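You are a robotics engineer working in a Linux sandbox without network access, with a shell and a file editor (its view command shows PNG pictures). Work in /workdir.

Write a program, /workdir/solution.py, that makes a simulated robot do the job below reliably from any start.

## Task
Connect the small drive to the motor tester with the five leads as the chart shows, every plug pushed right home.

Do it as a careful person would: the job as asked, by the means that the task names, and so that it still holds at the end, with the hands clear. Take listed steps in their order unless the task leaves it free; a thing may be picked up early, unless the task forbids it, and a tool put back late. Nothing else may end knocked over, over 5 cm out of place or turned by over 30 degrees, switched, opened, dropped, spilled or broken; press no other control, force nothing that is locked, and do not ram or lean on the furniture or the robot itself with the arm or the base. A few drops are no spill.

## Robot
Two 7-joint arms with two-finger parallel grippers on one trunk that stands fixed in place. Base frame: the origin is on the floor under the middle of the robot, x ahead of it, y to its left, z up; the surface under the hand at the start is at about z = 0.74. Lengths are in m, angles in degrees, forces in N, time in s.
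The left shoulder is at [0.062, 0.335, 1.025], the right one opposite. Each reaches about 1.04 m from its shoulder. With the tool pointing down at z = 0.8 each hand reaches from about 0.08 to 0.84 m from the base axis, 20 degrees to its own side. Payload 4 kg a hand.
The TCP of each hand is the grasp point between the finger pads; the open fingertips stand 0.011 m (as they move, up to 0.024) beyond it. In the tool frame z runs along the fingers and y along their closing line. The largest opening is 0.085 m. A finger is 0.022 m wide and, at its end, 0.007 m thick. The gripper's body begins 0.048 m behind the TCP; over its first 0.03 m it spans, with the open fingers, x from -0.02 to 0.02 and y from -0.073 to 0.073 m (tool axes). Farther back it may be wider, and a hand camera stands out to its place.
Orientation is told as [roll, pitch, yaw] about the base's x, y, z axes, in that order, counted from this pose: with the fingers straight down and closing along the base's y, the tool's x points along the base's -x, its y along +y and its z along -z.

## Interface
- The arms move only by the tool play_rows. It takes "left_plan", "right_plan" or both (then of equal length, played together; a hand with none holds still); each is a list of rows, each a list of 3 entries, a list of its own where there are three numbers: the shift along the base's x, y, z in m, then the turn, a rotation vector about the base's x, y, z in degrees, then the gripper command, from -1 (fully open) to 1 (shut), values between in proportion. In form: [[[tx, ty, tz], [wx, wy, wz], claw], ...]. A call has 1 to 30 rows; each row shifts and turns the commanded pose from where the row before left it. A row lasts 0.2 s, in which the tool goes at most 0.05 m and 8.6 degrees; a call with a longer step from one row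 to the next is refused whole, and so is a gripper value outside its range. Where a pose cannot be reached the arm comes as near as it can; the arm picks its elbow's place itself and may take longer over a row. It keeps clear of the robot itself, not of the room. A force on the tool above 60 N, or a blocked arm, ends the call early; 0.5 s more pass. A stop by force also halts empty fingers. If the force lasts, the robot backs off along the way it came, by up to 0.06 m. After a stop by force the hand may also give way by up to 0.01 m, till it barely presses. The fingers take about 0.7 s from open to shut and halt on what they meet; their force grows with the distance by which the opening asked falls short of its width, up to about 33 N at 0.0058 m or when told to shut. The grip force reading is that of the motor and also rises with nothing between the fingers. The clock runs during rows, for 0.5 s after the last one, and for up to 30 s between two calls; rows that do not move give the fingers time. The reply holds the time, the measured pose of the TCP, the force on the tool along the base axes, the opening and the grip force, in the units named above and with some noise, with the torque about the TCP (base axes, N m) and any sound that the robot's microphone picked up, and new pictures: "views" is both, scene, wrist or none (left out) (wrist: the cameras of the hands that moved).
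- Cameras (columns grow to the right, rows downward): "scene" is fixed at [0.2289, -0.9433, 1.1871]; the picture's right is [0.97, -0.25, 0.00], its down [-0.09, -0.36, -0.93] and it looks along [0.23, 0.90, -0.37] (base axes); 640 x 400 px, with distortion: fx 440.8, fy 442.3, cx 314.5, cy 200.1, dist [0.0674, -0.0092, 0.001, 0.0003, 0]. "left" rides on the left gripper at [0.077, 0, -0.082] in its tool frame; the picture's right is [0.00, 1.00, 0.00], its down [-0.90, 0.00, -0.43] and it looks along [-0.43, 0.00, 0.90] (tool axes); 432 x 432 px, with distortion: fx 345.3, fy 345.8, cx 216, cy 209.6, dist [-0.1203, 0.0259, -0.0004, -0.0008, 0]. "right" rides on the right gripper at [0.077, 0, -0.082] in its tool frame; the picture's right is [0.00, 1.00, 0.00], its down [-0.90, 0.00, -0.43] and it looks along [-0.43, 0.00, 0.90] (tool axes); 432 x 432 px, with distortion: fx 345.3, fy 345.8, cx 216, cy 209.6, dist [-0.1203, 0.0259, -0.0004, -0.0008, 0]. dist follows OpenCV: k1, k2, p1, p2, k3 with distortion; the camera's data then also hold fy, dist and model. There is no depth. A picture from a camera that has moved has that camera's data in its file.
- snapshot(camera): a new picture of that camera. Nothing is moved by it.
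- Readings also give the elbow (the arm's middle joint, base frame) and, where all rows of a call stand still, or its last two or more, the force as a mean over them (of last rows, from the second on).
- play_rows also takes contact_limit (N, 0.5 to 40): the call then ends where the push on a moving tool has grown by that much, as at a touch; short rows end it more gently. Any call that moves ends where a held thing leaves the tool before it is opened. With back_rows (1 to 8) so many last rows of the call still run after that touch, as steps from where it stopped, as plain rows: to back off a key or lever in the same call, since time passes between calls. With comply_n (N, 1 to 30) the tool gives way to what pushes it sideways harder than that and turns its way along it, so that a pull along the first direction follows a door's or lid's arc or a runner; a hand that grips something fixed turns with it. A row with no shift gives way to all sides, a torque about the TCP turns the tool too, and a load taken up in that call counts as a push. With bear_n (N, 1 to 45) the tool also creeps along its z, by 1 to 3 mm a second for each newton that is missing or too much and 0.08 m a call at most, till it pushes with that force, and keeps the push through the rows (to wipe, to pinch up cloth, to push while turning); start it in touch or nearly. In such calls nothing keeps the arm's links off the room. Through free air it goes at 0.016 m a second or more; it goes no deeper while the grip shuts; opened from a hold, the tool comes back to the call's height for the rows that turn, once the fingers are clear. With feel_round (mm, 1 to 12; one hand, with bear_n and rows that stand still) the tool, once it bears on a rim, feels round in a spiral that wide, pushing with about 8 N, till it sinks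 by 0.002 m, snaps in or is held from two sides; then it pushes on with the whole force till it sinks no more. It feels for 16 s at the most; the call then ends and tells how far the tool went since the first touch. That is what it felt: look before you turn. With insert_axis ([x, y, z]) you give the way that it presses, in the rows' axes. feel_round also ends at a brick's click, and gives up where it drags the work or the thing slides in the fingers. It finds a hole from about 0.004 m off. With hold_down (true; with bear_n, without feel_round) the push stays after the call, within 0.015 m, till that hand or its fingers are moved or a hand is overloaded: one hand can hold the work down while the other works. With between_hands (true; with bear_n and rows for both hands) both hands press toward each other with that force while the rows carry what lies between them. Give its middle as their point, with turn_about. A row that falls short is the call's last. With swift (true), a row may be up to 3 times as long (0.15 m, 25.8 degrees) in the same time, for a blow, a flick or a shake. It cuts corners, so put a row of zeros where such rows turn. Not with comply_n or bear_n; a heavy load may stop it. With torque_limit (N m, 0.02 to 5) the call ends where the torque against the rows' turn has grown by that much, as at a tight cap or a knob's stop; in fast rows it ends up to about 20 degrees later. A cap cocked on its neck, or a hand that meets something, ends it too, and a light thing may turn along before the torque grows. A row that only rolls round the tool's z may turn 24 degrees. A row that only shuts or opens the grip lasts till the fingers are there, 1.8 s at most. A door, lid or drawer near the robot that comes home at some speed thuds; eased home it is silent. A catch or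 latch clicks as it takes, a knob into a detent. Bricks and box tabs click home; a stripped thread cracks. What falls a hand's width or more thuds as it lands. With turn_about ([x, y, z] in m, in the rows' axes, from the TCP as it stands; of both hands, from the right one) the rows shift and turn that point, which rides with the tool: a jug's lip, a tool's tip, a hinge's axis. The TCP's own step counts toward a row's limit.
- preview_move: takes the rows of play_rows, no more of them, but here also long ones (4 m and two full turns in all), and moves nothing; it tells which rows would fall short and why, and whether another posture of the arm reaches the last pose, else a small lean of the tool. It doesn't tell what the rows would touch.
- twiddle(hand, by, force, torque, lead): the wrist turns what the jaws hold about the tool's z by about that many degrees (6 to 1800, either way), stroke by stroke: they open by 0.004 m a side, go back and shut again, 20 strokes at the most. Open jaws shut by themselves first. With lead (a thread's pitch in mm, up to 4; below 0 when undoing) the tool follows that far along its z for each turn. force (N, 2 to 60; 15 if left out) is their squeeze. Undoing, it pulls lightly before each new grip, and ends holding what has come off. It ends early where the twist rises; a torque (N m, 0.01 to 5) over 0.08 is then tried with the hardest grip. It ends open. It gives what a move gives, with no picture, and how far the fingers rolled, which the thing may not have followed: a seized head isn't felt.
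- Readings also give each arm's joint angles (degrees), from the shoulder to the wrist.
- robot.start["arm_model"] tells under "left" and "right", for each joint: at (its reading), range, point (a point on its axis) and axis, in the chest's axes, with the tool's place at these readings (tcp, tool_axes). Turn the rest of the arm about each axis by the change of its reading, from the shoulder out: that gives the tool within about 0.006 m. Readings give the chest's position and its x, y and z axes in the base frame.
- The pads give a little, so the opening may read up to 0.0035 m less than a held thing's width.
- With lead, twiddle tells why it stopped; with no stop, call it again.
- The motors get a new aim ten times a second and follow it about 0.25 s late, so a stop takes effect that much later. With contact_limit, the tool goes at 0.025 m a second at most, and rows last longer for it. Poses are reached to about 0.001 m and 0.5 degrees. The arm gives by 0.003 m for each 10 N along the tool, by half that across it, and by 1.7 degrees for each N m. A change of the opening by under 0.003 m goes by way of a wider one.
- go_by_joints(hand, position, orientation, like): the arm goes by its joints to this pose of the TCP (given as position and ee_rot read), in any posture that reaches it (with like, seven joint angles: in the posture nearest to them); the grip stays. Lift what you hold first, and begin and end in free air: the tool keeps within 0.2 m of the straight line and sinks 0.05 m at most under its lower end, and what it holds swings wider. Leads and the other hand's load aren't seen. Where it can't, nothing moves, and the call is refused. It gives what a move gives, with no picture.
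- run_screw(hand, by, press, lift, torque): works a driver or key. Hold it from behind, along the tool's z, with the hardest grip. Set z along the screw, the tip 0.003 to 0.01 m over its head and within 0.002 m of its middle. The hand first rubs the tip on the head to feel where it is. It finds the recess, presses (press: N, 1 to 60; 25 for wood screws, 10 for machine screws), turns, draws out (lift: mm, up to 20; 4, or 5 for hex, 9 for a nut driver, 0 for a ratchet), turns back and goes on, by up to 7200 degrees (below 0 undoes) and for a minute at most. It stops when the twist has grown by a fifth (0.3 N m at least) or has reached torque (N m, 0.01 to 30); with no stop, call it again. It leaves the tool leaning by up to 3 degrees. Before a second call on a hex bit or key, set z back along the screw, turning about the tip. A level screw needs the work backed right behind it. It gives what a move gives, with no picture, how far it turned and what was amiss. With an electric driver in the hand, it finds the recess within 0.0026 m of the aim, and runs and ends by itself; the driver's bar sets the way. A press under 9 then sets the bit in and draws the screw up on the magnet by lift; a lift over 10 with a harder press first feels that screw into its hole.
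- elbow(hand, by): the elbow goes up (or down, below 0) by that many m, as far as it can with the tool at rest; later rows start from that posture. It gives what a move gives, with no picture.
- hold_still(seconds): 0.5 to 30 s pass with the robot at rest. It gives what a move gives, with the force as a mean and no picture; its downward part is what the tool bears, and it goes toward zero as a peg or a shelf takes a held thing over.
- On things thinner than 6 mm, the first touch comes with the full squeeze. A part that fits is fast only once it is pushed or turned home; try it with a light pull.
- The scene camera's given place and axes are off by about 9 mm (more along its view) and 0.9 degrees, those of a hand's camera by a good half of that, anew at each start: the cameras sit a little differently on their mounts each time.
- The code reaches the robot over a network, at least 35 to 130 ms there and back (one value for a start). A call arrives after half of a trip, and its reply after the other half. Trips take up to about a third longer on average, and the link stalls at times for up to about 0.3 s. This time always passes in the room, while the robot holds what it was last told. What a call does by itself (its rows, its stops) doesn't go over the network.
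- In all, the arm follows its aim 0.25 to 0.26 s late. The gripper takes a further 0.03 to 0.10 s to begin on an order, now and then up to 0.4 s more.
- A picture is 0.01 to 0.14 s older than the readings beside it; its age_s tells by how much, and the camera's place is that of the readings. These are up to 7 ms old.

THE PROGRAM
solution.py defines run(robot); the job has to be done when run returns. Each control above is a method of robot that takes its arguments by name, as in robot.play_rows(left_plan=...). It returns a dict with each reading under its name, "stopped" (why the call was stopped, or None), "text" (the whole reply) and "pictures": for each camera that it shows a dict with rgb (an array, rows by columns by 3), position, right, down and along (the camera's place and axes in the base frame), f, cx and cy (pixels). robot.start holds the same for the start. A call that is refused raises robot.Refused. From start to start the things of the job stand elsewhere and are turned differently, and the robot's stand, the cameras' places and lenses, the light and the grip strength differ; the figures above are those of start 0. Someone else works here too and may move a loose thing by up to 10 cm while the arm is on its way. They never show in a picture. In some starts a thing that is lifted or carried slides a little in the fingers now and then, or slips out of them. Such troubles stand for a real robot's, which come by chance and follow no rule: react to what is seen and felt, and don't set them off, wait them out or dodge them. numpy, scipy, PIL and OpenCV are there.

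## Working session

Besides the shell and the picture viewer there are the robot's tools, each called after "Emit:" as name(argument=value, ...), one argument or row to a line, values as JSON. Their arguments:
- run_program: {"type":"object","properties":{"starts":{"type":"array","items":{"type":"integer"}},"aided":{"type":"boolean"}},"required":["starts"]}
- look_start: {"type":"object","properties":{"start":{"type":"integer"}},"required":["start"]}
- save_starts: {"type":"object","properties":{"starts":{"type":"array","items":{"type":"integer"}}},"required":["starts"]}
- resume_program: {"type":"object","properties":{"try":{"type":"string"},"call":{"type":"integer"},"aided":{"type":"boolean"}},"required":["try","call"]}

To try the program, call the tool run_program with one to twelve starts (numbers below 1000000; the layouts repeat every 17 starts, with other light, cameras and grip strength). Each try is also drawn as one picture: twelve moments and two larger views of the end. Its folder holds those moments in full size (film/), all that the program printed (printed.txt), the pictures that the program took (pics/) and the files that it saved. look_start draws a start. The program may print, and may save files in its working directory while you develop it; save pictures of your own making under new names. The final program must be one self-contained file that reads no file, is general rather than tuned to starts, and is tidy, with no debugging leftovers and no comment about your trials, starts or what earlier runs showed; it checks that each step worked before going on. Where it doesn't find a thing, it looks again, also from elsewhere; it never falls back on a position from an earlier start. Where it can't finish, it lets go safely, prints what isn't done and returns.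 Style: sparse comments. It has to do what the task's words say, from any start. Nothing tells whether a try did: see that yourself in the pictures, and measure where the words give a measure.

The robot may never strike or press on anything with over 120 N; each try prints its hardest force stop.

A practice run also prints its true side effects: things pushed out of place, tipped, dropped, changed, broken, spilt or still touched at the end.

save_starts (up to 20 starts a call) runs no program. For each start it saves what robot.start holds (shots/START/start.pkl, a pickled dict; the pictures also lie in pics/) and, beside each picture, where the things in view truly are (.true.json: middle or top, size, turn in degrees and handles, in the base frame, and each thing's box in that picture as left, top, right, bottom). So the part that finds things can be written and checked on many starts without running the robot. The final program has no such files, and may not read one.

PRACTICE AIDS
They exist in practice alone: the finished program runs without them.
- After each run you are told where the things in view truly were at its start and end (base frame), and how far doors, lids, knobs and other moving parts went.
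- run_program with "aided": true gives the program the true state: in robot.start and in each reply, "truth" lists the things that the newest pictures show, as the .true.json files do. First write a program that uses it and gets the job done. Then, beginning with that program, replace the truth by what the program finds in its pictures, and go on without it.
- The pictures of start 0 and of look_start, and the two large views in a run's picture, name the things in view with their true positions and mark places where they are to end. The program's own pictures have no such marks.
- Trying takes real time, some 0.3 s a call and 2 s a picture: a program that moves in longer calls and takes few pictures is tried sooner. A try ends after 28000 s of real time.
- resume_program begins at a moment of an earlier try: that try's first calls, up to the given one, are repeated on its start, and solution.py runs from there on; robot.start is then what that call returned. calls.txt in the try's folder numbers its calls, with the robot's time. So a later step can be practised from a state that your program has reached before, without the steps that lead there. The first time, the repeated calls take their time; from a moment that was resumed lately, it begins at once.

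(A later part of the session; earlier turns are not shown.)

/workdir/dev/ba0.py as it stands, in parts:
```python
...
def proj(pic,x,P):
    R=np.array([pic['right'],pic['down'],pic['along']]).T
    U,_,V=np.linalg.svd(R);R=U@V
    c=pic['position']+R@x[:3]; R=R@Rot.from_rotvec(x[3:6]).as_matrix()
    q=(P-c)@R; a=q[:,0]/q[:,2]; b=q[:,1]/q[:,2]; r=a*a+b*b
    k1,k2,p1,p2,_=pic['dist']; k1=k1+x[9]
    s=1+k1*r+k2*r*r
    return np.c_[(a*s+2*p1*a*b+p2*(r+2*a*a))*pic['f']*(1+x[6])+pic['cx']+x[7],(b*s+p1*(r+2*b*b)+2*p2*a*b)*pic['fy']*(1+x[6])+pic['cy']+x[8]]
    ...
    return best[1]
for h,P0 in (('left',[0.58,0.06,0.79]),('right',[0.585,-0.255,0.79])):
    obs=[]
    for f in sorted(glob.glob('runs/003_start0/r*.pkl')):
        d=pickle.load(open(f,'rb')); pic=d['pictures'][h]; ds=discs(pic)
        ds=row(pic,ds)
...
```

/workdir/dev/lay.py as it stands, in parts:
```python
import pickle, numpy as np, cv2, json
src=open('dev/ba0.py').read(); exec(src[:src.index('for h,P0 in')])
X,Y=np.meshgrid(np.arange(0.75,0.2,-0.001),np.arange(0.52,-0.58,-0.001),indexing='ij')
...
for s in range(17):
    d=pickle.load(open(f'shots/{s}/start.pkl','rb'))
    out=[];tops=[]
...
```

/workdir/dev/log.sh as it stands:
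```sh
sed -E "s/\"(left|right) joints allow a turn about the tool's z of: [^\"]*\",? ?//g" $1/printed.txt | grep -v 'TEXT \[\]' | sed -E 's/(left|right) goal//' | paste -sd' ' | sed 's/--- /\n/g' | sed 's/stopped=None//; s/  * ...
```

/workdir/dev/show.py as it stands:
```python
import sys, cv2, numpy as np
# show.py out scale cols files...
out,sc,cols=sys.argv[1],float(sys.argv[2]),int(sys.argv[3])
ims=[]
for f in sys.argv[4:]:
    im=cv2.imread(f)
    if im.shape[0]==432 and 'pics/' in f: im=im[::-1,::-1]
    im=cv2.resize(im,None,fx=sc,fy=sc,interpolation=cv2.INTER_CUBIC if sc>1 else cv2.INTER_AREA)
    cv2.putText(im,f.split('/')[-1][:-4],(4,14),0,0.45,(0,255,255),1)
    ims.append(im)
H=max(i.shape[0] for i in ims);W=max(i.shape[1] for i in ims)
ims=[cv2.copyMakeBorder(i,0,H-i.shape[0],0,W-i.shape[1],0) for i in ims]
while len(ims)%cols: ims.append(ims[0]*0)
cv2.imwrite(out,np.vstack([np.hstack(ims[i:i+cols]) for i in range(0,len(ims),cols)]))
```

Emit:
run_program(
  starts=[9],
  aided=true,
)

```text
start 9: the program ran to its end; ended at 48 s after 26 calls; force stops 0; side effects: none; picture: runs/006_start9/film.png
truly, at the start (base frame, m): blue lead middle [0.351, -0.096, 0.743]; blue plug middle [0.353, 0.186, 0.747], turned 0.0 degrees; blue plug middle [0.35, -0.378, 0.747], turned 180.0 degrees; white lead middle [0.407, -0.143, 0.743]; white plug middle [0.402, 0.137, 0.747], turned 1.0 degrees; white plug middle [0.412, -0.422, 0.747], turned -179.0 degrees; red lead middle [0.452, -0.037, 0.743]; red plug middle [0.481, 0.244, 0.747], turned -6.0 degrees; red plug middle [0.424, -0.317, 0.747], turned 174.0 degrees; green lead middle [0.49, -0.185, 0.743]; green plug middle [0.49, 0.097, 0.747], turned 0.0 degrees; green plug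 middle [0.489, -0.467, 0.747], turned 180.0 degrees; yellow lead middle [0.593, -0.113, 0.743]; yellow plug middle [0.587, 0.169, 0.747], turned 1.0 degrees; yellow plug middle [0.598, -0.395, 0.747], turned -179.0 degrees
truly, at the end (base frame, m): blue lead middle [0.336, -0.095, 0.743]; blue plug middle [0.314, 0.186, 0.747], turned -1.0 degrees; blue plug middle [0.35, -0.376, 0.747], turned 180.0 degrees; white lead middle [0.37, -0.138, 0.743]; white plug middle [0.325, 0.135, 0.747], turned 0.0 degrees; white plug middle [0.412, -0.414, 0.747], turned -177.0 degrees; red lead middle [0.42, -0.032, 0.743]; red plug middle [0.486, 0.227, 0.747], turned -34.0 degrees; red plug middle [0.425, -0.312, 0.747], turned 178.0 degrees; green lead middle [0.463, -0.179, 0.743]; green plug middle [0.418, 0.098, 0.748], turned 4.0 degrees; green plug middle [0.489, -0.459, 0.747], turned 180.0 degrees; yellow lead middle [0.567, -0.103, 0.744]; yellow plug middle [0.475, 0.158, 0.749], turned 29.0 degrees; yellow plug middle [0.592, -0.382, 0.747], turned -179.0 degrees
ut the tool's z of: [90.0, -360.0]"]
       [([0.418, 0.098, 0.748], 4.0), ([0.489, -0.459, 0.747], 180.0)]
--- 19 hover t=41.1 real=1.4 stopped=None
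    left goal [0.3886 0.137  0.8293] [0.3844, 0.1379, 0.8257] [0.0, -8.0, 0.1] [0.5, -0.1, -0.2] [0.0, 0.01, 0.0] 0.0002 20.9 [19.2, 27.5, -19.7, 123.5, 31.1, 27.2, 116.2]
    TEXT ["left joints allow a turn about the tool's z of: [100.0, -360.0]"]
       [([0.4, 0.136, 0.747], -6.0), ([0.412, -0.422, 0.747], -179.0)]
--- 20 near t=42.3 real=0.8 stopped=None
    left goal [0.3986 0.137  0.7873] [0.3942, 0.1375, 0.7816] [0.0, -7.9, 0.0] [-0.5, 0.3, -0.4] [-0.02, -0.02, -0.02] 0.0002 20.5 [23.5, 33.9, -13.3, 124.1, 37.0, 19.9, 111.2]
    TEXT ["left joints allow a turn about the tool's z of: [100.0, -360.0]"]
--- 21 touch t=43.6 real=2.0 stopped=stopped in row 4 (left hand): the force on the tool changed by as much as was asked; the commanded pose now lies on the row's line, as far along as the tool got
    left goal [0.3986 0.137  0.7753] [0.3948, 0.1378, 0.7794] [0.0, -8.0, 0.0] [0.6, 0.3, 0.3] [0.03, 0.04, -0.03] 0.0002 21.2 [23.7, 34.2, -12.9, 124.1, 37.3, 19.5, 110.9]
    TEXT ["left joints allow a turn about the tool's z of: [100.0, -360.0]", "stopped in row 4 (left hand): the force on the tool changed by as much as was asked; the commanded pose now lies on the row's line, as far along as the tool got"]
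expected z 0.7792615676841684
--- 22 drag t=45.2 real=3.2 stopped=None
    left goal [0.3548 0.1378 0.7794] [0.3569, 0.1372, 0.7792] [-0.2, -8.4, 0.1] [2.1, -0.4, 6.0] [-0.03, -0.04, 0.01] 0.0002 20.4 [30.8, 31.8, -8.3, 130.3, 39.6, 14.6, 104.2]
    TEXT ["left joints allow a turn about the tool's z of: [100.0, -360.0]"]
       [([0.364, 0.136, 0.749], -5.0), ([0.412, -0.421, 0.747], -179.0)]
--- 23 drag t=46.8 real=3.3 stopped=None
    left goal [0.3148 0.1378 0.7794] [0.317, 0.1372, 0.7792] [-0.2, -8.3, 0.1] [1.4, 0.0, 6.4] [-0.03, -0.07, -0.01] 0.0002 20.9 [39.5, 29.9, -3.0, 135.9, 41.2, 10.5, 97.5]
    TEXT ["left joints allow a turn about the tool's z of: [110.0, -360.0]"]
       [([0.324, 0.135, 0.749], -5.0), ([0.412, -0.414, 0.747], -177.0)]
--- 24 up t=47.9 real=1.9 stopped=None
    left goal [0.317  0.1372 0.8492] [0.3159, 0.1381, 0.8473] [0.0, -8.2, 0.0] [0.2, -0.5, 1.0] [-0.03, 0.02, -0.03] 0.0002 20.8 [24.5, 19.4, -21.5, 131.6, 28.9, 27.3, 109.9]
    TEXT ["left joints allow a turn about the tool's z of: [110.0, -360.0]"]
       [([0.325, 0.135, 0.747], 0.0), ([0.412, -0.414, 0.747], -177.0)]
```

```bash
cd /workdir; bash dev/log.sh runs/006_start9 1400 | head -1;  bash dev/log.sh runs/006_start9 600| sed -n 2,20p; cd runs/006_start9; python3 ../../dev/show.py /tmp/a.png 0.8 5 $(ls pics/*right.png | tail -n +2) $(ls pics/*left.png | tail -n +2)
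```

```text
time_s: 8.5 left_position: [0.3758, 0.0166, 1.1229] left_ee_rot: [0.0, 0.0, 0.0] left_contact_force: [0.7, 0.0, 0.0] left_moment: [-0.02, -0.05, 0.0] left_width: 0.085 left_grip_force: 0.1 left_joint angles: [43.9, 18.1, -1.0, 70.5, 0.3, 91.4, 135.1] left_elbow: [0.1611, 0.2432, 1.4243] right_position: [0.3997, -0.3601, 1.0796] right_ee_rot: [-0.1, -0.2, 0.1] right_contact_force: [0.0, -0.1, 0.3] right_moment: [-0.03, 0.0, 0.03] right_width: 0.0852 right_grip_force: 0.1 right_joint angles: [-67.3, 26.9, -92.0, 94.4, 27.1, 86.9, 153.6] right_elbow: [0.1192, -0.5045, 1.4042] chest position: [-0.0001, -0.0002, 1.0249] chest axes: [[1.0, 0.0, 0.0], [0.0, 1.0, 0.0], [0.0, 0.0, 1.0]] time_s: 10.7 left_position: [0.3998, 0.0804, 1.0797] left_ee_rot: [0.2, 0.0, 0.0] left_contact_force: [-0.4, -0.3, -0.1] left_moment: [0.0, -0.01, -0.03] left_width: 0.085 left_grip_force: 0.0 left_joint angles: [13.5, 18.1, -32.1, 81.5, 9.7, 83.2, 134.5] left_elbow: [0.1859, 0.3085, 1.4275] right_position: [0.3997, -0.3599, 1.0797] right_ee_rot: [-0.1, -0.2, 0.2] right_contact_force: [-1.0, -0.7, 0.5] right_moment: [-0.01, 0.01, 0.01] right_width: 0.0852 right_grip_force: 0.0 right_joint angles: [-67.2, 26.9, -92.0, 94.4, 27.1, 86.9, 153.6] right_elbow: [0.1192, -0.5045, 1.4042] chest position: [-0.0001, -0.0002, 1.0249] chest axes: [[1.0, 0.0, 0.0], [0.0, 1.0, 0.0], [0.0, 0.0, 1.0]] 
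1 hover t=13.0 real=2.1 [ 0.5806 -0.392 0.8287] [0.5803, -0.3937, 0.8282] [0.1, -7.5, 0.1] [0.0, 0.6, 0.2] [0.0, -0.01, -0.01] 0.0 29.7 [-40.9, 54.3, -59.8, 95.0, 57.2, 56.6, 142.8] [([0.587, 0.169, 0.747], 1.0), ([0.598, -0.395, 0.747], -179.0)] 
2 near t=14.2 real=0.8 [ 0.5906 -0.392 0.7867] [0.5903, -0.3923, 0.7862] [-0.1, -8.0, 0.0] [0.6, -0.2, -0.4] [-0.03, -0.02, -0.03] 0.0 29.9 [-38.8, 58.6, -56.9, 95.1, 62.3, 53.2, 139.5] 
3 touch t=16.1 real=2.5 stopped=stopped in row 7 (right hand): the force on the tool changed by as much as was asked; the commanded pose now lies on the row's line, as far along as the tool got [ 0.5906 -0.392 0.7747] [0.5909, -0.3923, 0.7783] [-0.1, -8.0, 0.0] [0.4, 0.4, -0.2] [0.03, -0.03, 0.0] 0.0 29.6 [-38.5, 59.1, -56.1, 95.3, 63.1, 52.3, 138.9] TEXT ["stopped in row 7 (right hand): the force on the tool changed by as much as was asked; the commanded pose now lies on the row's line, as far along as the tool got"] expected z 0.7787048752803282 
4 drag t=17.9 real=2.8 [ 0.5509 -0.3923 0.7783] [0.5508, -0.3926, 0.7722] [-0.2, -8.0, 0.0] [0.1, 0.9, 0.1] [0.0, -0.02, -0.02] 0.0 29.5 [-40.8, 56.4, -55.0, 103.7, 65.5, 47.7, 134.0] [([0.579, 0.169, 0.747], 2.0), ([0.592, -0.395, 0.747], -178.0)] 
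5 drag t=19.7 real=1.8 [ 0.5109 -0.3923 0.7783] [0.5144, -0.392, 0.765] [0.1, -8.2, 0.0] [3.4, 0.4, 4.0] [-0.03, -0.03, -0.02] 0.0 29.8 [-42.5, 54.1, -53.5, 111.3, 68.8, 43.0, 128.9] [([0.579, 0.169, 0.747], 2.0), ([0.592, -0.395, 0.747], -178.0)] 
6 up t=20.9 real=1.5 [ 0.5144 -0.392 0.835 ] [0.5109, -0.3904, 0.8335] [0.1, -8.0, -0.1] [0.3, -0.1, -0.1] [0.0, 0.0, 0.0] 0.0 29.3 [-46.7, 48.0, -61.3, 109.0, 58.0, 50.1, 137.1] [([0.579, 0.169, 0.747], 2.0), ([0.592, -0.395, 0.747], -178.0)] 
7 hover t=23.2 real=2.1 [0.5736 0.125 0.8193] [0.5746, 0.1269, 0.8196] [0.3, -7.7, -0.1] [0.1, -0.4, -0.3] [0.01, 0.01, 0.04] 0.0002 21.2 [10.1, 44.5, -22.2, 89.4, 27.6, 44.6, 135.5] [([0.579, 0.169, 0.747], 2.0), ([0.592, -0.395, 0.747], -178.0)] 
8 near t=24.4 real=1.0 [0.5836 0.125 0.7773] [0.5845, 0.1257, 0.7787] [0.3, -7.8, -0.1] [-0.4, -0.1, -0.5] [0.03, 0.02, -0.03] 0.0002 21.2 [11.8, 48.9, -19.0, 88.8, 28.1, 40.1, 135.4] 
9 touch t=26.4 real=2.7 stopped=stopped in row 7 (left hand): the force on the tool changed by as much as was asked; the commanded pose now lies on the row's line, as far along as the tool got [0.5836 0.125 0.7653] [0.5842, 0.1242, 0.7699] [0.4, -7.8, -0.1] [-0.6, 0.1, 1.4] [0.04, 0.0, 0.01] 0.0002 21.1 [12.1, 49.7, -18.7, 88.9, 28.5, 39.1, 134.8] TEXT ["stopped in row 7 (left hand): the force on the tool changed by as much as was asked; the commanded pose now lies on the row's line, as far along as the tool got"] expected z 0.7692615676841684 
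10 drag t=28.1 real=3.1 [0.5442 0.1242 0.7699] [0.546, 0.1247, 0.7693] [0.1, -8.6, -0.1] [1.2, 0.2, 5.3] [0.01, -0.02, -0.03] 0.0002 21.6 [14.1, 46.2, -17.1, 97.7, 30.2, 33.1, 130.0] [([0.53, 0.165, 0.751], 9.0), ([0.592, -0.39, 0.747], -178.0)] 
11 drag t=29.9 real=3.0 [0.5042 0.1242 0.7699] [0.5066, 0.1244, 0.7686] [-0.3, -8.5, 0.1] [2.8, 0.3, 7.0] [0.01, -0.08, 0.02] 0.0002 21.1 [16.3, 43.1, -15.8, 105.1, 31.2, 28.6, 125.7] [([0.489, 0.164, 0.751], 10.0), ([0.592, -0.383, 0.747], -179.0)] 
12 up t=31.1 real=1.9 [0.5066 0.1244 0.8386] [0.5019, 0.128, 0.8341] [-0.2, -8.3, 0.0] [-0.1, -0.1, -0.9] [0.02, -0.01, -0.01] 0.0002 21.0 [12.1, 36.2, -21.7, 103.5, 27.4, 38.0, 129.8] [([0.488, 0.166, 0.749], 18.0), ([0.592, -0.382, 0.747], -179.0)] 
13 hover t=32.5 real=1.4 [0.48 0.05 0.8195] [0.4778, 0.051, 0.8164] [-0.1, 0.0, 0.2] [-0.2, -0.7, -0.4] [-0.02, -0.02, -0.01] 0.0002 21.3 [18.3, 43.9, -25.0, 92.2, 22.8, 48.9, 127.5] [([0.49, 0.097, 0.747], 0.0), ([0.489, -0.467, 0.747], 180.0)] 
14 near t=33.7 real=1.3 [0.49 0.05 0.7775] [0.487, 0.0514, 0.7742] [-0.1, 0.1, 0.2] [-0.9, -0.7, -0.5] [-0.01, 0.0, 0.01] 0.0002 20.2 [19.6, 48.3, -22.2, 92.1, 23.6, 44.3, 127.8] 
15 touch t=35.4 real=2.6 stopped=stopped in row 6 (left hand): the force on the tool changed by as much as was asked; the commanded pose now lies on the row's line, as far along as the tool got [0.49 0.05 0.7655] [0.4879, 0.051, 0.7692] [-0.2, 0.0, 0.2] [-0.3, 0.7, 1.7] [0.01, -0.01, 0.03] 0.0002 20.8 [19.7, 48.8, -22.0, 92.1, 23.9, 43.7, 127.5] TEXT ["stopped in row 6 (left hand): the force on the tool changed by as much as was asked; the commanded pose now lies on the row's line, as far along as the tool got"] expected z 0.7695 
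16 drag t=37.0 real=3.9 [0.4479 0.051 0.7692] [0.4499, 0.0496, 0.7683] [-0.3, -0.6, 0.1] [3.9, -0.3, 6.4] [0.01, -0.07, 0.01] 0.0002 20.9 [22.1, 45.9, -21.3, 99.3, 24.9, 38.8, 123.0] [([0.447, 0.094, 0.751], 7.0), ([0.489, -0.466, 0.747], -180.0)] 
17 drag t=38.5 real=5.0 [0.4079 0.051 0.7692] [0.411, 0.0498, 0.7682] [-0.3, -0.9, 0.2] [3.3, -1.2, 8.7] [0.04, -0.16, 0.02] 0.0002 20.7 [25.0, 43.2, -20.5, 106.0, 25.7, 34.5, 118.2] [([0.41, 0.094, 0.752], -1.0), ([0.489, -0.461, 0.747], 179.0)] 
18 up t=39.7 real=3.0 [0.411 0.0498 0.8382] [0.4065, 0.0512, 0.8324] [-0.1, -0.2, 0.1] [0.2, 0.6, -0.3] [0.01, 0.0, 0.03] 0.0002 21.3 [21.5, 36.7, -25.6, 103.6, 21.8, 44.5, 121.4] [([0.418, 0.098, 0.748], 4.0), ([0.489, -0.459, 0.747], 180.0)] 
19 hover t=41.1 real=1.4 [0.3886 0.137 0.8293] [0.3844, 0.1379, 0.8257] [0.0, -8.0, 0.1] [0.5, -0.1, -0.2] [0.0, 0.01, 0.0] 0.0002 20.9 [19.2, 27.5, -19.7, 123.5, 31.1, 27.2, 116.2] [([0.4, 0.136, 0.747], -6.0), ([0.412, -0.422, 0.747], -179.0)] 
```

View /tmp/a.png

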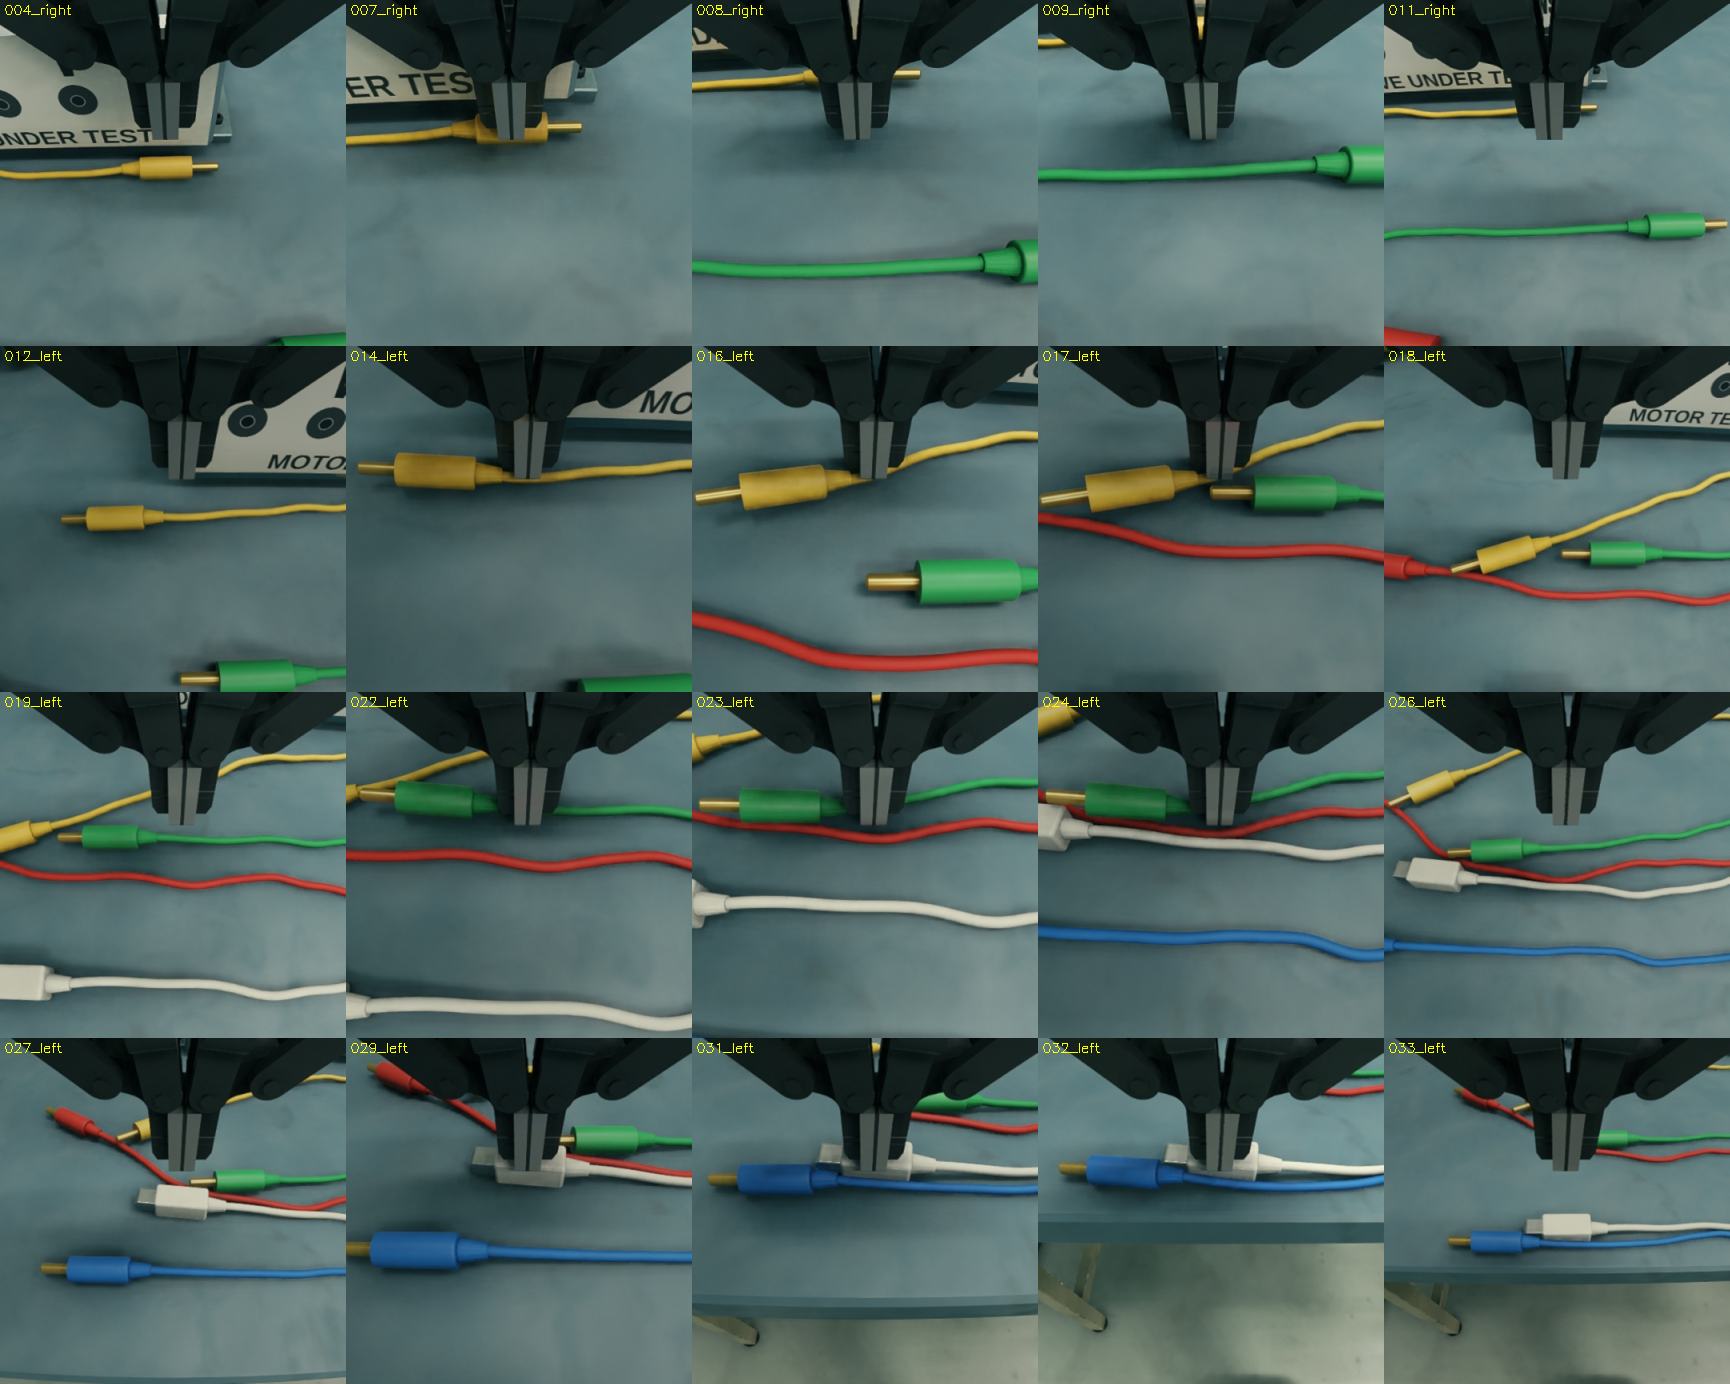

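```bash
cd /workdir; cat > dev/col.py <<'E'
import pickle, numpy as np, cv2, json, glob
src=open('dev/ba0.py').read(); exec(src[:src.index('for h,P0 in')])
PX=[.56,.56,.61,.66,.51,.61,.61,.66,.66,.61,.61,.61,.56,.61,.56,.66,.61]
H=np.zeros((700,900,3),np.uint8); H2=np.zeros((700,900,3),np.uint8)
items=[(s,f'shots/{s}/start.pkl') for s in list(range(17))+[17,24,26,41,1007,500002]]+[(9,f) for f in glob.glob('runs/006*/r*.pkl')]+[(0,f) for f in glob.glob('runs/004*/r*.pkl')]
for s,f in items:
    d=pickle.load(open(f,'rb')); px=PX[s%17]
    X,Y=np.meshgrid(np.arange(px-0.02,px-0.3,-0.001),np.arange(0.52,-0.58,-0.001),indexing='ij')
    for h in ('left','right'):
        if h not in d['pictures']: continue
        pic=d['pictures'][h]
        P=np.stack([X,Y,X*0+0.745],-1).reshape(-1,3)
        uv=proj(pic,np.zeros(10),P).reshape(*X.shape,2).astype(np.float32)
        ok=(uv>1).all(-1)&(uv<430).all(-1)&((P-pic['position'])@pic['along']>0).reshape(X.shape)
        im=cv2.remap(pic['rgb'],uv[...,0],uv[...,1],cv2.INTER_LINEAR)[ok]
        L=np.log(im+8.0); m=np.median(L,0); L-=m
        if 'shots' in f: print(s,h,np.round(np.exp(m)-8),end=' ; ')
        a=L[:,0]-L[:,1]; b=L[:,2]-L[:,1]
        H[np.clip((250-b*250).astype(int),0,699),np.clip((350+a*250).astype(int),0,899)]=im
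        k=(np.abs(a)<0.6)&(b>-0.35)&(b<0.15)
        H2[np.clip((350-L[k,1]*300).astype(int),0,699),np.clip((350+(a-b)[k]*500).astype(int),0,899)]=im[k]
for v in np.arange(-2,2.1,0.25):
    cv2.putText(H,str(v),(int(350+v*250),12),0,0.35,(255,255,255)); cv2.putText(H,str(v),(0,int(250-v*250)),0,0.35,(255,255,255))
    cv2.putText(H2,str(v),(int(350+v*500),12),0,0.35,(255,255,255)); cv2.putText(H2,str(v),(0,int(350-v*300)),0,0.35,(255,255,255))
cv2.imwrite('/tmp/a.png',np.hstack([H,H2])[...,::-1])
E
python3 dev/col.py
```

```text
0 left [76. 97. 95.] ; 0 right [81. 99. 97.] ; 1 left [ 81. 103. 101.] ; 1 right [ 85. 109. 108.] ; 2 left [ 82. 100. 102.] ; 2 right [ 98. 119. 118.] ; 3 left [ 85. 105. 100.] ; 3 right [118. 146. 146.] ; 4 left [ 89. 108. 102.] ; 4 right [ 90. 108. 101.] ; 5 left [112. 138. 133.] ; 5 right [112. 124. 115.] ; 6 left [109. 133. 137.] ; 6 right [124. 143. 145.] ; 7 left [79. 97. 96.] ; 7 right [ 98. 122. 123.] ; 8 left [117. 135. 133.] ; 8 right [116. 129. 124.] ; 9 left [ 87. 110. 110.] ; 9 right [ 95. 121. 122.] ; 10 left [ 85. 106. 107.] ; 10 right [ 84. 104. 106.] ; 11 left [112. 135. 133.] ; 11 right [ 98. 113. 109.] ; 12 left [103. 129. 136.] ; 12 right [110. 133. 137.] ; 13 left [ 92. 104.  98.] ; 13 right [ 97. 113. 106.] ; 14 left [126. 148. 149.] ; 14 right [108. 126. 125.] ; 15 left [ 79. 104. 107.] ; 15 right [ 93. 116. 118.] ; 16 left [116. 144. 147.] ; 16 right [112. 142. 142.] ; 17 left [107. 126. 120.] ; 17 right [110. 128. 126.] ; 24 left [ 94. 118. 124.] ; 24 right [ 84. 108. 119.] ; 26 left [ 85. 107. 110.] ; 26 right [ 90. 122. 133.] ; 41 left [115. 145. 151.] ; 41 right [129. 161. 165.] ; 1007 left [61. 72. 68.] ; 1007 right [ 98. 118. 120.] ; 500002 left [110. 134. 134.] ; 500002 right [113. 138. 136.] ; 
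```

View /tmp/a.png

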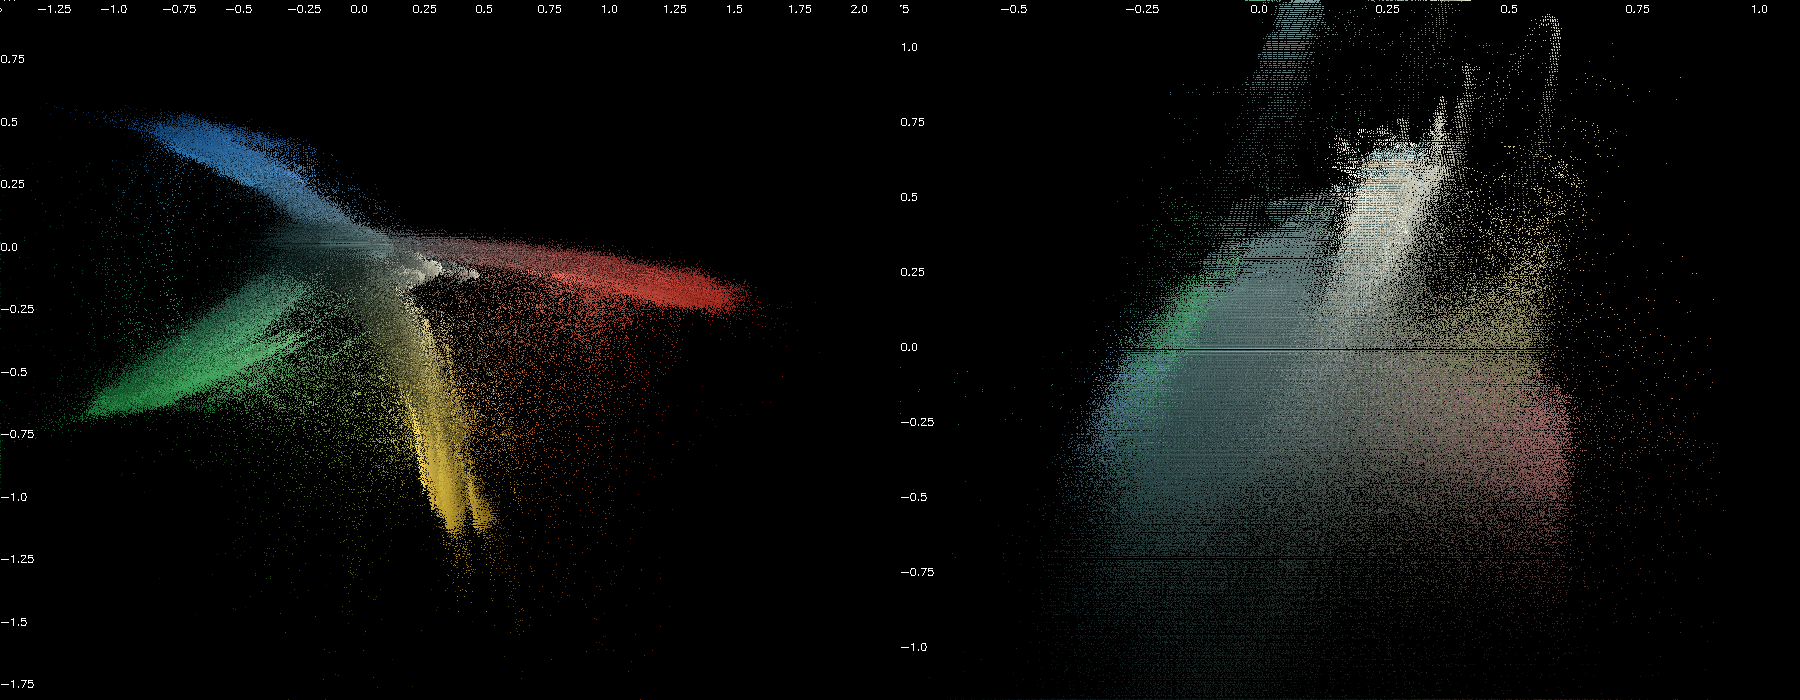

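```bash
cd /workdir; mkdir -p src; cat > src/a_base.py <<'E'
"""Wire the drive to the motor tester with the five leads, as the chart shows.

Lengths are in m and angles in degrees. A hand's frame has x ahead, y to the
left and z up when its fingers point down; a plug's x runs towards its tip.
"""
import itertools
from collections import Counter, namedtuple

import cv2
import numpy as np
from scipy.optimize import least_squares, linear_sum_assignment
from scipy.spatial.transform import Rotation

UP = np.array([0.0, 0.0, 1.0])
BENCH_Z = 0.74

FINGERTIP = 0.0245
FULL_OPENING = 0.085
CAMERA = np.array([-0.077, 0.0, 0.082])
CAMERA_TILT = 25.6

SOCKET_PITCH = 0.045
SOCKET_HEIGHT = 0.057
SOCKET_RADIUS = 0.0107


class Stuck(Exception):
    """The job cannot go on."""


def turn(roll=0.0, pitch=0.0, yaw=0.0):
    return Rotation.from_euler("xyz", [roll, pitch, yaw], degrees=True).as_matrix()


def heading(yaw):
    yaw = np.radians(yaw)
    return np.stack([np.cos(yaw), np.sin(yaw), np.zeros_like(yaw)], -1)


def wrap(angle):
    return (angle + 180) % 360 - 180


def norm(vectors):
    return np.linalg.norm(vectors, axis=-1)


def lattice(xs, ys, zs):
    return np.stack(np.meshgrid(xs, ys, zs, indexing="ij"), -1).squeeze()


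def span(half, step):
    count = round(half / step)
    return np.arange(-count, count + 1) * step


def look_up(image, pixels):
    """Bilinear samples of an image at pixels of any shape; 0 outside it."""
    flat = pixels.reshape(-1, 2).astype(np.float32)
    rows = np.pad(flat, ((0, -len(flat) % 1024), (0, 0))).reshape(-1, 1024, 2)
    values = cv2.remap(image, rows, None, cv2.INTER_LINEAR)
    values = values.reshape(-1, *image.shape[2:])[:len(flat)]
    return values.reshape(pixels.shape[:-1] + image.shape[2:])


class View:
    """A hand camera's picture, corrected for how the camera sits on its mount."""

    def __init__(self, picture, mount):
        axes = Rotation.from_matrix(np.transpose([picture[k] for k in ("right", "down", "along")]))
        self.picture = picture
        self.rgb = np.ascontiguousarray(picture["rgb"])
        self.eye = picture["position"] + axes.apply(mount[:3])
        self.axes = (axes * Rotation.from_rotvec(mount[3:])).as_matrix()

    def grey(self):
        return cv2.cvtColor(self.rgb, cv2.COLOR_RGB2GRAY).astype(np.float32)

    def project(self, points):
        lens = self.picture
        k1, k2, p1, p2, k3 = lens["dist"]
        local = (points - self.eye) @ self.axes
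        depth = np.maximum(local[..., 2], 1e-3)
        x, y = np.clip(local[..., 0] / depth, -3, 3), np.clip(local[..., 1] / depth, -3, 3)
        r2 = x * x + y * y
        gain = 1 + r2 * (k1 + r2 * (k2 + r2 * k3))
        u = x * gain + 2 * p1 * x * y + p2 * (r2 + 2 * x * x)
        v = y * gain + 2 * p2 * x * y + p1 * (r2 + 2 * y * y)
        return np.stack([u * lens["f"] + lens["cx"], v * lens["fy"] + lens["cy"]], -1)

    def contains(self, pixels):
        return ((pixels > 1) & (pixels < np.array(self.rgb.shape[1::-1]) - 2)).all(-1)


class Arm:
    """One arm. Its poses are (position, pitch, yaw) of the TCP."""

    ELBOW_OUT = np.array([-25, 25, -65, 88, 22, 85, 140])

    def __init__(self, robot, name):
        self.robot, self.name = robot, name
        self.side = 1 if name == "left" else -1
        self.reply = robot.start
        self.yaw = self.read("ee_rot")[2]
        self.opening = FULL_OPENING
        self.mount = np.zeros(6)
        self.tint = None
        model = robot.start["arm_model"][name]
        _, shoulder, _, elbow, _, wrist, _ = np.array(model["point"])
        self.shoulder = robot.start["chest position"] + shoulder
        self.hand_length = norm(model["tcp"] - wrist)
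        upper, fore = norm(elbow - shoulder), norm(wrist - elbow)
        bends = np.radians([model["range"][3][1] - 3, 20])
        self.reach = np.sqrt(upper ** 2 + fore ** 2 + 2 * upper * fore * np.cos(bends))

    def read(self, key):
        return np.array(self.reply[f"{self.name}_{key}"], float)

    @property
    def position(self):
        return self.read("position")

    @property
    def frame(self):
        return turn(*self.read("ee_rot"))

    def reaches(self, position, pitch, yaw):
        wrist = position + self.hand_length * turn(0, pitch, yaw)[:, 2]
        distance = norm(wrist - self.shoulder)
        return (distance > self.reach[0]) & (distance < self.reach[1])

    def wound(self, yaw):
        """The same heading, counted the way round that the wrist can turn."""
        return self.side * ((self.side * yaw + 40) % 360 - 40)

    def play(self, steps, opening=None, rest=0, look=False, **options):
        if opening is not None:
            self.opening = opening
        claw = 1 - 2 * self.opening / FULL_OPENING
        steps = steps + [(np.zeros(3), np.zeros(3))] * (rest or 2 * look)
        rows = [[shift.tolist(), spin.tolist(), claw] for shift, spin in steps]
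        while rows:
            plan, rows = rows[:30], rows[30:]
            if look and not rows:
                options["views"] = "wrist"
            self.reply = self.robot.play_rows(**{f"{self.name}_plan": plan}, **options)
            if self.reply["stopped"] or "out of reach" in self.reply["text"]:
                break
        self.yaw += wrap(self.read("ee_rot")[2] - self.yaw)
        return not rows and not self.reply["stopped"]

    def move(self, *poses, step=0.04, **options):
        """Go through the poses in straight lines; tell whether the last was reached."""
        position, angles = self.position, np.append(self.read("ee_rot")[:2], self.yaw)
        steps = []
        for goal, pitch, yaw in poses:
            change = np.array([0, pitch, yaw]) - angles
            count = int(max(norm(goal - position) / step, np.abs(change).sum() / 8.4)) + 1
            frames = Rotation.from_euler(
                "xyz", np.linspace(angles, angles + change, count + 1), degrees=True)
            spins = (frames[1:] * frames[:-1].inv()).as_rotvec(degrees=True)
            steps += [((goal - position) / count, spin) for spin in spins]
            position, angles = goal, angles + change
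        self.yaw = (self.yaw + angles[2]) / 2
        done = self.play(steps, **options)
        askew = np.abs(wrap(self.read("ee_rot") - angles)).max()
        return done and norm(self.position - position) < 0.008 and askew < 3

    def shift(self, by, step=0.02, **options):
        count = int(norm(by) / step) + 1
        return self.play([(by / count, np.zeros(3))] * count, **options)

    def grip(self, opening, **options):
        self.play([], opening, rest=2, **options)
        return self.read("width")

    def view(self):
        pictures = self.reply.get("pictures") or {}
        if self.name not in pictures:
            pictures = self.robot.snapshot(camera=self.name)["pictures"]
        return View(pictures[self.name], self.mount)

    def look_at(self, target, distance, pitch, yaw, above=0.0):
        """Take a picture with the target so many degrees from its middle towards the fingers."""
        ray = turn(0, -CAMERA_TILT - above, 0) @ -UP
        position = target - turn(0, pitch, yaw) @ (CAMERA + distance * ray)
        self.move((position, pitch, yaw), opening=FULL_OPENING, rest=4, look=True)
        return self.view()

    def relax(self):
        """Bring the elbow up and out again where the posture has drifted."""
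        if np.abs(self.read("joint angles") - self.ELBOW_OUT)[:5].max() < 50:
            return
        try:
            self.reply = self.robot.go_by_joints(
                hand=self.name, position=self.position.tolist(),
                orientation=self.read("ee_rot").tolist(), like=self.ELBOW_OUT.tolist())
        except self.robot.Refused:
            pass


E
cat > src/b_panel.py <<'E'
class Panel:
    """A box's front with its row of five sockets; its x points into the box."""

    def __init__(self, centre, yaw):
        self.centre, self.yaw = centre, yaw
        self.frame = turn(yaw=yaw)
        self.sockets = self.at(lattice(0, SOCKET_PITCH * np.arange(2, -3, -1), 0))
        self.glyphs = []

    def at(self, local):
        return self.centre + np.asarray(local) @ self.frame.T

    def local(self, points):
        return (points - self.centre) @ self.frame


def upright_ring(count):
    return heading(np.arange(count) * 360 / count)[:, [2, 0, 1]]


def disc_contrast(view, centres, frame):
    """How well a dark upright disc on a light ground fits at each centre."""
    grey, contrast = view.grey(), 1.0
    for spoke in upright_ring(8) @ frame.T:
        inner = look_up(grey, view.project(centres + 0.7 * SOCKET_RADIUS * spoke))
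        outer = look_up(grey, view.project(centres + 1.3 * SOCKET_RADIUS * spoke))
        contrast = np.minimum(contrast, (outer - inner) / (outer + 10))
    return np.maximum(contrast, 0)


def find_panels(view):
    """Rows of five sockets in a view from above, as (score, panel)."""
    found, step = [], 0.002
    for height in BENCH_Z + SOCKET_HEIGHT + np.array([0, -0.015, 0.015]):
        centres = lattice(np.arange(0.3, 0.9, step), view.eye[1] + span(0.4, step), height)
        contrast = cv2.dilate(disc_contrast(view, centres, np.eye(3)), np.ones((1, 3)))
        for yaw in span(21, 1.5):
            offsets = np.outer(range(-2, 3), heading(yaw + 90)[:2]) * SOCKET_PITCH / step
            discs = [np.roll(contrast, offset, (0, 1)) for offset in offsets.round().astype(int)]
            score = np.min(discs, 0) + np.mean(discs, 0)
            score[np.min(discs, 0) < 0.1] = 0
            best = np.unravel_index(score.argmax(), score.shape)
            if score[best] > 0.45:
                found.append((score[best], Panel(centres[best], yaw)))
    return found


def measure_socket(view, panel, index):
    """The pixel of a socket's middle, or None where it is not seen whole."""
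    window = lattice(0, span(0.02, 0.0005), span(0.02, 0.0005)) @ panel.frame.T
    centres = panel.sockets[index] + window
    contrast = cv2.GaussianBlur(disc_contrast(view, centres, panel.frame), (0, 0), 2)
    if contrast.max() < 0.15:
        return None
    centre = centres.reshape(-1, 3)[contrast.argmax()]
    spokes = upright_ring(48)
    radii = SOCKET_RADIUS + span(0.0025, 0.0001)
    for _ in range(3):
        points = centre + (spokes @ panel.frame.T)[:, None] * radii[:, None]
        profiles = look_up(view.grey(), view.project(points))
        dark, light = np.median(profiles[:, :8]), profiles[:, -5:].mean(1, keepdims=True)
        edge = radii[-1 - (profiles < (dark + light) / 2)[:, ::-1].argmax(1)]
        terms = np.column_stack([spokes[:, 1:], np.ones(len(spokes))])
        circle = np.linalg.lstsq(terms, edge, rcond=None)[0]
        centre = centre + panel.frame[:, 1:] @ circle[:2]
    if np.std(terms @ circle - edge) > 0.0004 or abs(circle[2] - SOCKET_RADIUS) > 0.001:
        return None
    return view.project(centre)


def adjust(panel, mount, sightings):
    """The panel's pose and the camera's mounting error that best explain the sightings."""
    scale = np.repeat([0.004, 0.008], 3)

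    def errors(x):
        sockets = Panel(x[6:9], x[9]).sockets
        misses = [(View(picture, x[:6]).project(sockets[list(seen)]) - list(seen.values())).ravel()
                  for picture, seen in sightings]
        return np.concatenate(misses + [0.2 * x[:6] / scale])

    fit = least_squares(errors, np.r_[mount, panel.centre, panel.yaw], loss="soft_l1",
                        f_scale=0.5, x_scale=np.r_[scale, scale[:3], 1])
    return Panel(fit.x[6:9], fit.x[9]), fit.x[:6], np.std(fit.fun[:-6])


def calibrate(arm, panel):
    """Look at a panel from several sides to fix both it and the hand's camera."""
    outlooks = [(0.28, -15, 5, 0), (0.24, -20, 45, 0), (0.24, -36, 0, -8), (0.24, -18, -18, 0),
                (0.24, 5, 20, 10), (0.22, -5, 0, 7), (0.27, -30, 25, 0), (0.26, -10, -10, 5)]
    sightings, views = [], []
    for count, (distance, pitch, yaw, above) in enumerate(outlooks, 1):
        view = arm.look_at(panel.centre, distance, pitch, panel.yaw + arm.side * yaw, above)
        seen = {i: pixel for i in range(5) if (pixel := measure_socket(view, panel, i)) is not None}
        if len(seen) < 3:
            continue
        sightings.append((view.picture, seen))
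        panel, arm.mount, error = adjust(panel, arm.mount, sightings)
        if count >= 6 and len(sightings) >= 5 and error < 0.6:
            return panel, [View(picture, arm.mount) for picture, _ in sightings]
    raise Stuck(f"the {arm.name} row of sockets could not be measured")


E
cat > dev/rec.py <<'E'

import pickle as _pk, time as _tm
class _Rec:
    def __init__(s, robot):
        s._r=robot; s.start=robot.start; s.Refused=robot.Refused; s.n=0; s.log=[('start',{},dict(robot.start))]; s.f=open('moves.txt','w')
    def __getattr__(s,name):
        fn=getattr(s._r,name)
        def call(**kw):
            t=_tm.time()
            try: r=fn(**kw)
            except s.Refused as e:
                print('REFUSED',name,e); s.log.append((name,kw,None)); raise
            s.n+=1; s.log.append((name,kw,dict(r)))
            hs=[h for h in ('left','right') if h+'_plan' in kw or kw.get('hand')==h]
            extra=[l[:110] for l in r['text'].split('\n') if not l.startswith(('left_','right_','chest','time_s')) and 'joints allow' not in l]
            print(s.n,name,r.get('time_s'),f'({_tm.time()-t:.0f})',{k:v for k,v in kw.items() if not k.endswith('plan') and name=='play_rows'} or '',*[x for h in hs for x in [h[0]]+[r[h+'_'+k] for k in ('position','ee_rot','contact_force','width')]+[[round(j) for j in r[h+'_joint angles']]]],extra or '',file=s.f,flush=True)
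            return r
        return call
_run=run
_print=print
def run(robot):
    global print
    rec=_Rec(robot)
    def print(*a,**k):
        _print(*a,**k)
        if 'file' not in k: _print('>>>',*a,file=rec.f,flush=True)
    try: _run(rec)
    finally:
        for _,_,r in rec.log:
            if r and r.get('pictures'):
                r['pictures']={c:dict(p,rgb=cv2.imencode('.png',np.ascontiguousarray(p['rgb']))[1].tobytes()) for c,p in r['pictures'].items()}
        _pk.dump(rec.log,open('log.pkl','wb'))
E
cat > dev/e5.py <<'E'
def run(robot):
    np.set_printoptions(precision=4,suppress=True)
    arms=[Arm(robot,'left'),Arm(robot,'right')]
    found=[]
    for a in arms:
        a.move((np.array([0.42,a.side*0.24,1.1]),0,a.side*10)); 
    for a in arms:
        a.relax()
        found+=find_panels(a.look_at(np.array([0.6,a.side*0.17,0.8]),0.45,-12,0))
    found.sort(key=lambda f:-f[0])
    p=[found[0],next(f for f in found if norm(f[1].centre-found[0][1].centre)>0.24)]
    p.sort(key=lambda f:-f[1].centre[1]); print([(s,q.centre,q.yaw) for s,q in p])
    mid=(p[0][1].centre+p[1][1].centre)/2
    def home(a): 
        r=a.move((np.array([mid[0]-0.19,mid[1]+a.side*0.22,1.13]),5,a.side*5),opening=0.085,look=True); a.relax(); print('home',r)
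    panels=[]
    home(arms[1])
    for a,(s,q) in zip(arms,p):
        q,v=calibrate(a,q); print(q.centre,q.yaw,a.mount,len(v)); panels.append(q)
        if a.name=='right':
            a.look_at(mid+[0.28,0,0.15],0.48,-33,10,-4)
        home(a)
    T={(t['name'],tuple(t['centre'])):t for r in (robot.start,arms[0].reply,arms[1].reply) for t in r['truth'] if 'plug' in t['name']}
    for a,q in zip(arms,panels):
        ts=sorted([t for t in T.values() if a.side*(t['centre'][1]-mid[1])>0 and 0.32<t['centre'][0]<mid[0]-0.08],key=lambda t:t['centre'][0])
        for t in ts:
            yaw=(t['yaw']+90)%180
            if a.side<0: yaw-=180
            c=np.array(t['centre']); c[2]=0.7655; c-=heading(yaw)*(0.005 if 'white' not in t['name'] else 0.0025)
            print('hover',t['name'],a.move((c+0.06*UP,0,yaw),opening=0.025,look=True))
        a.shift(0.06*UP)
        home(a)
E
cat src/a_base.py src/b_panel.py dev/e5.py dev/rec.py > solution.py
```

```text
(no output)
```

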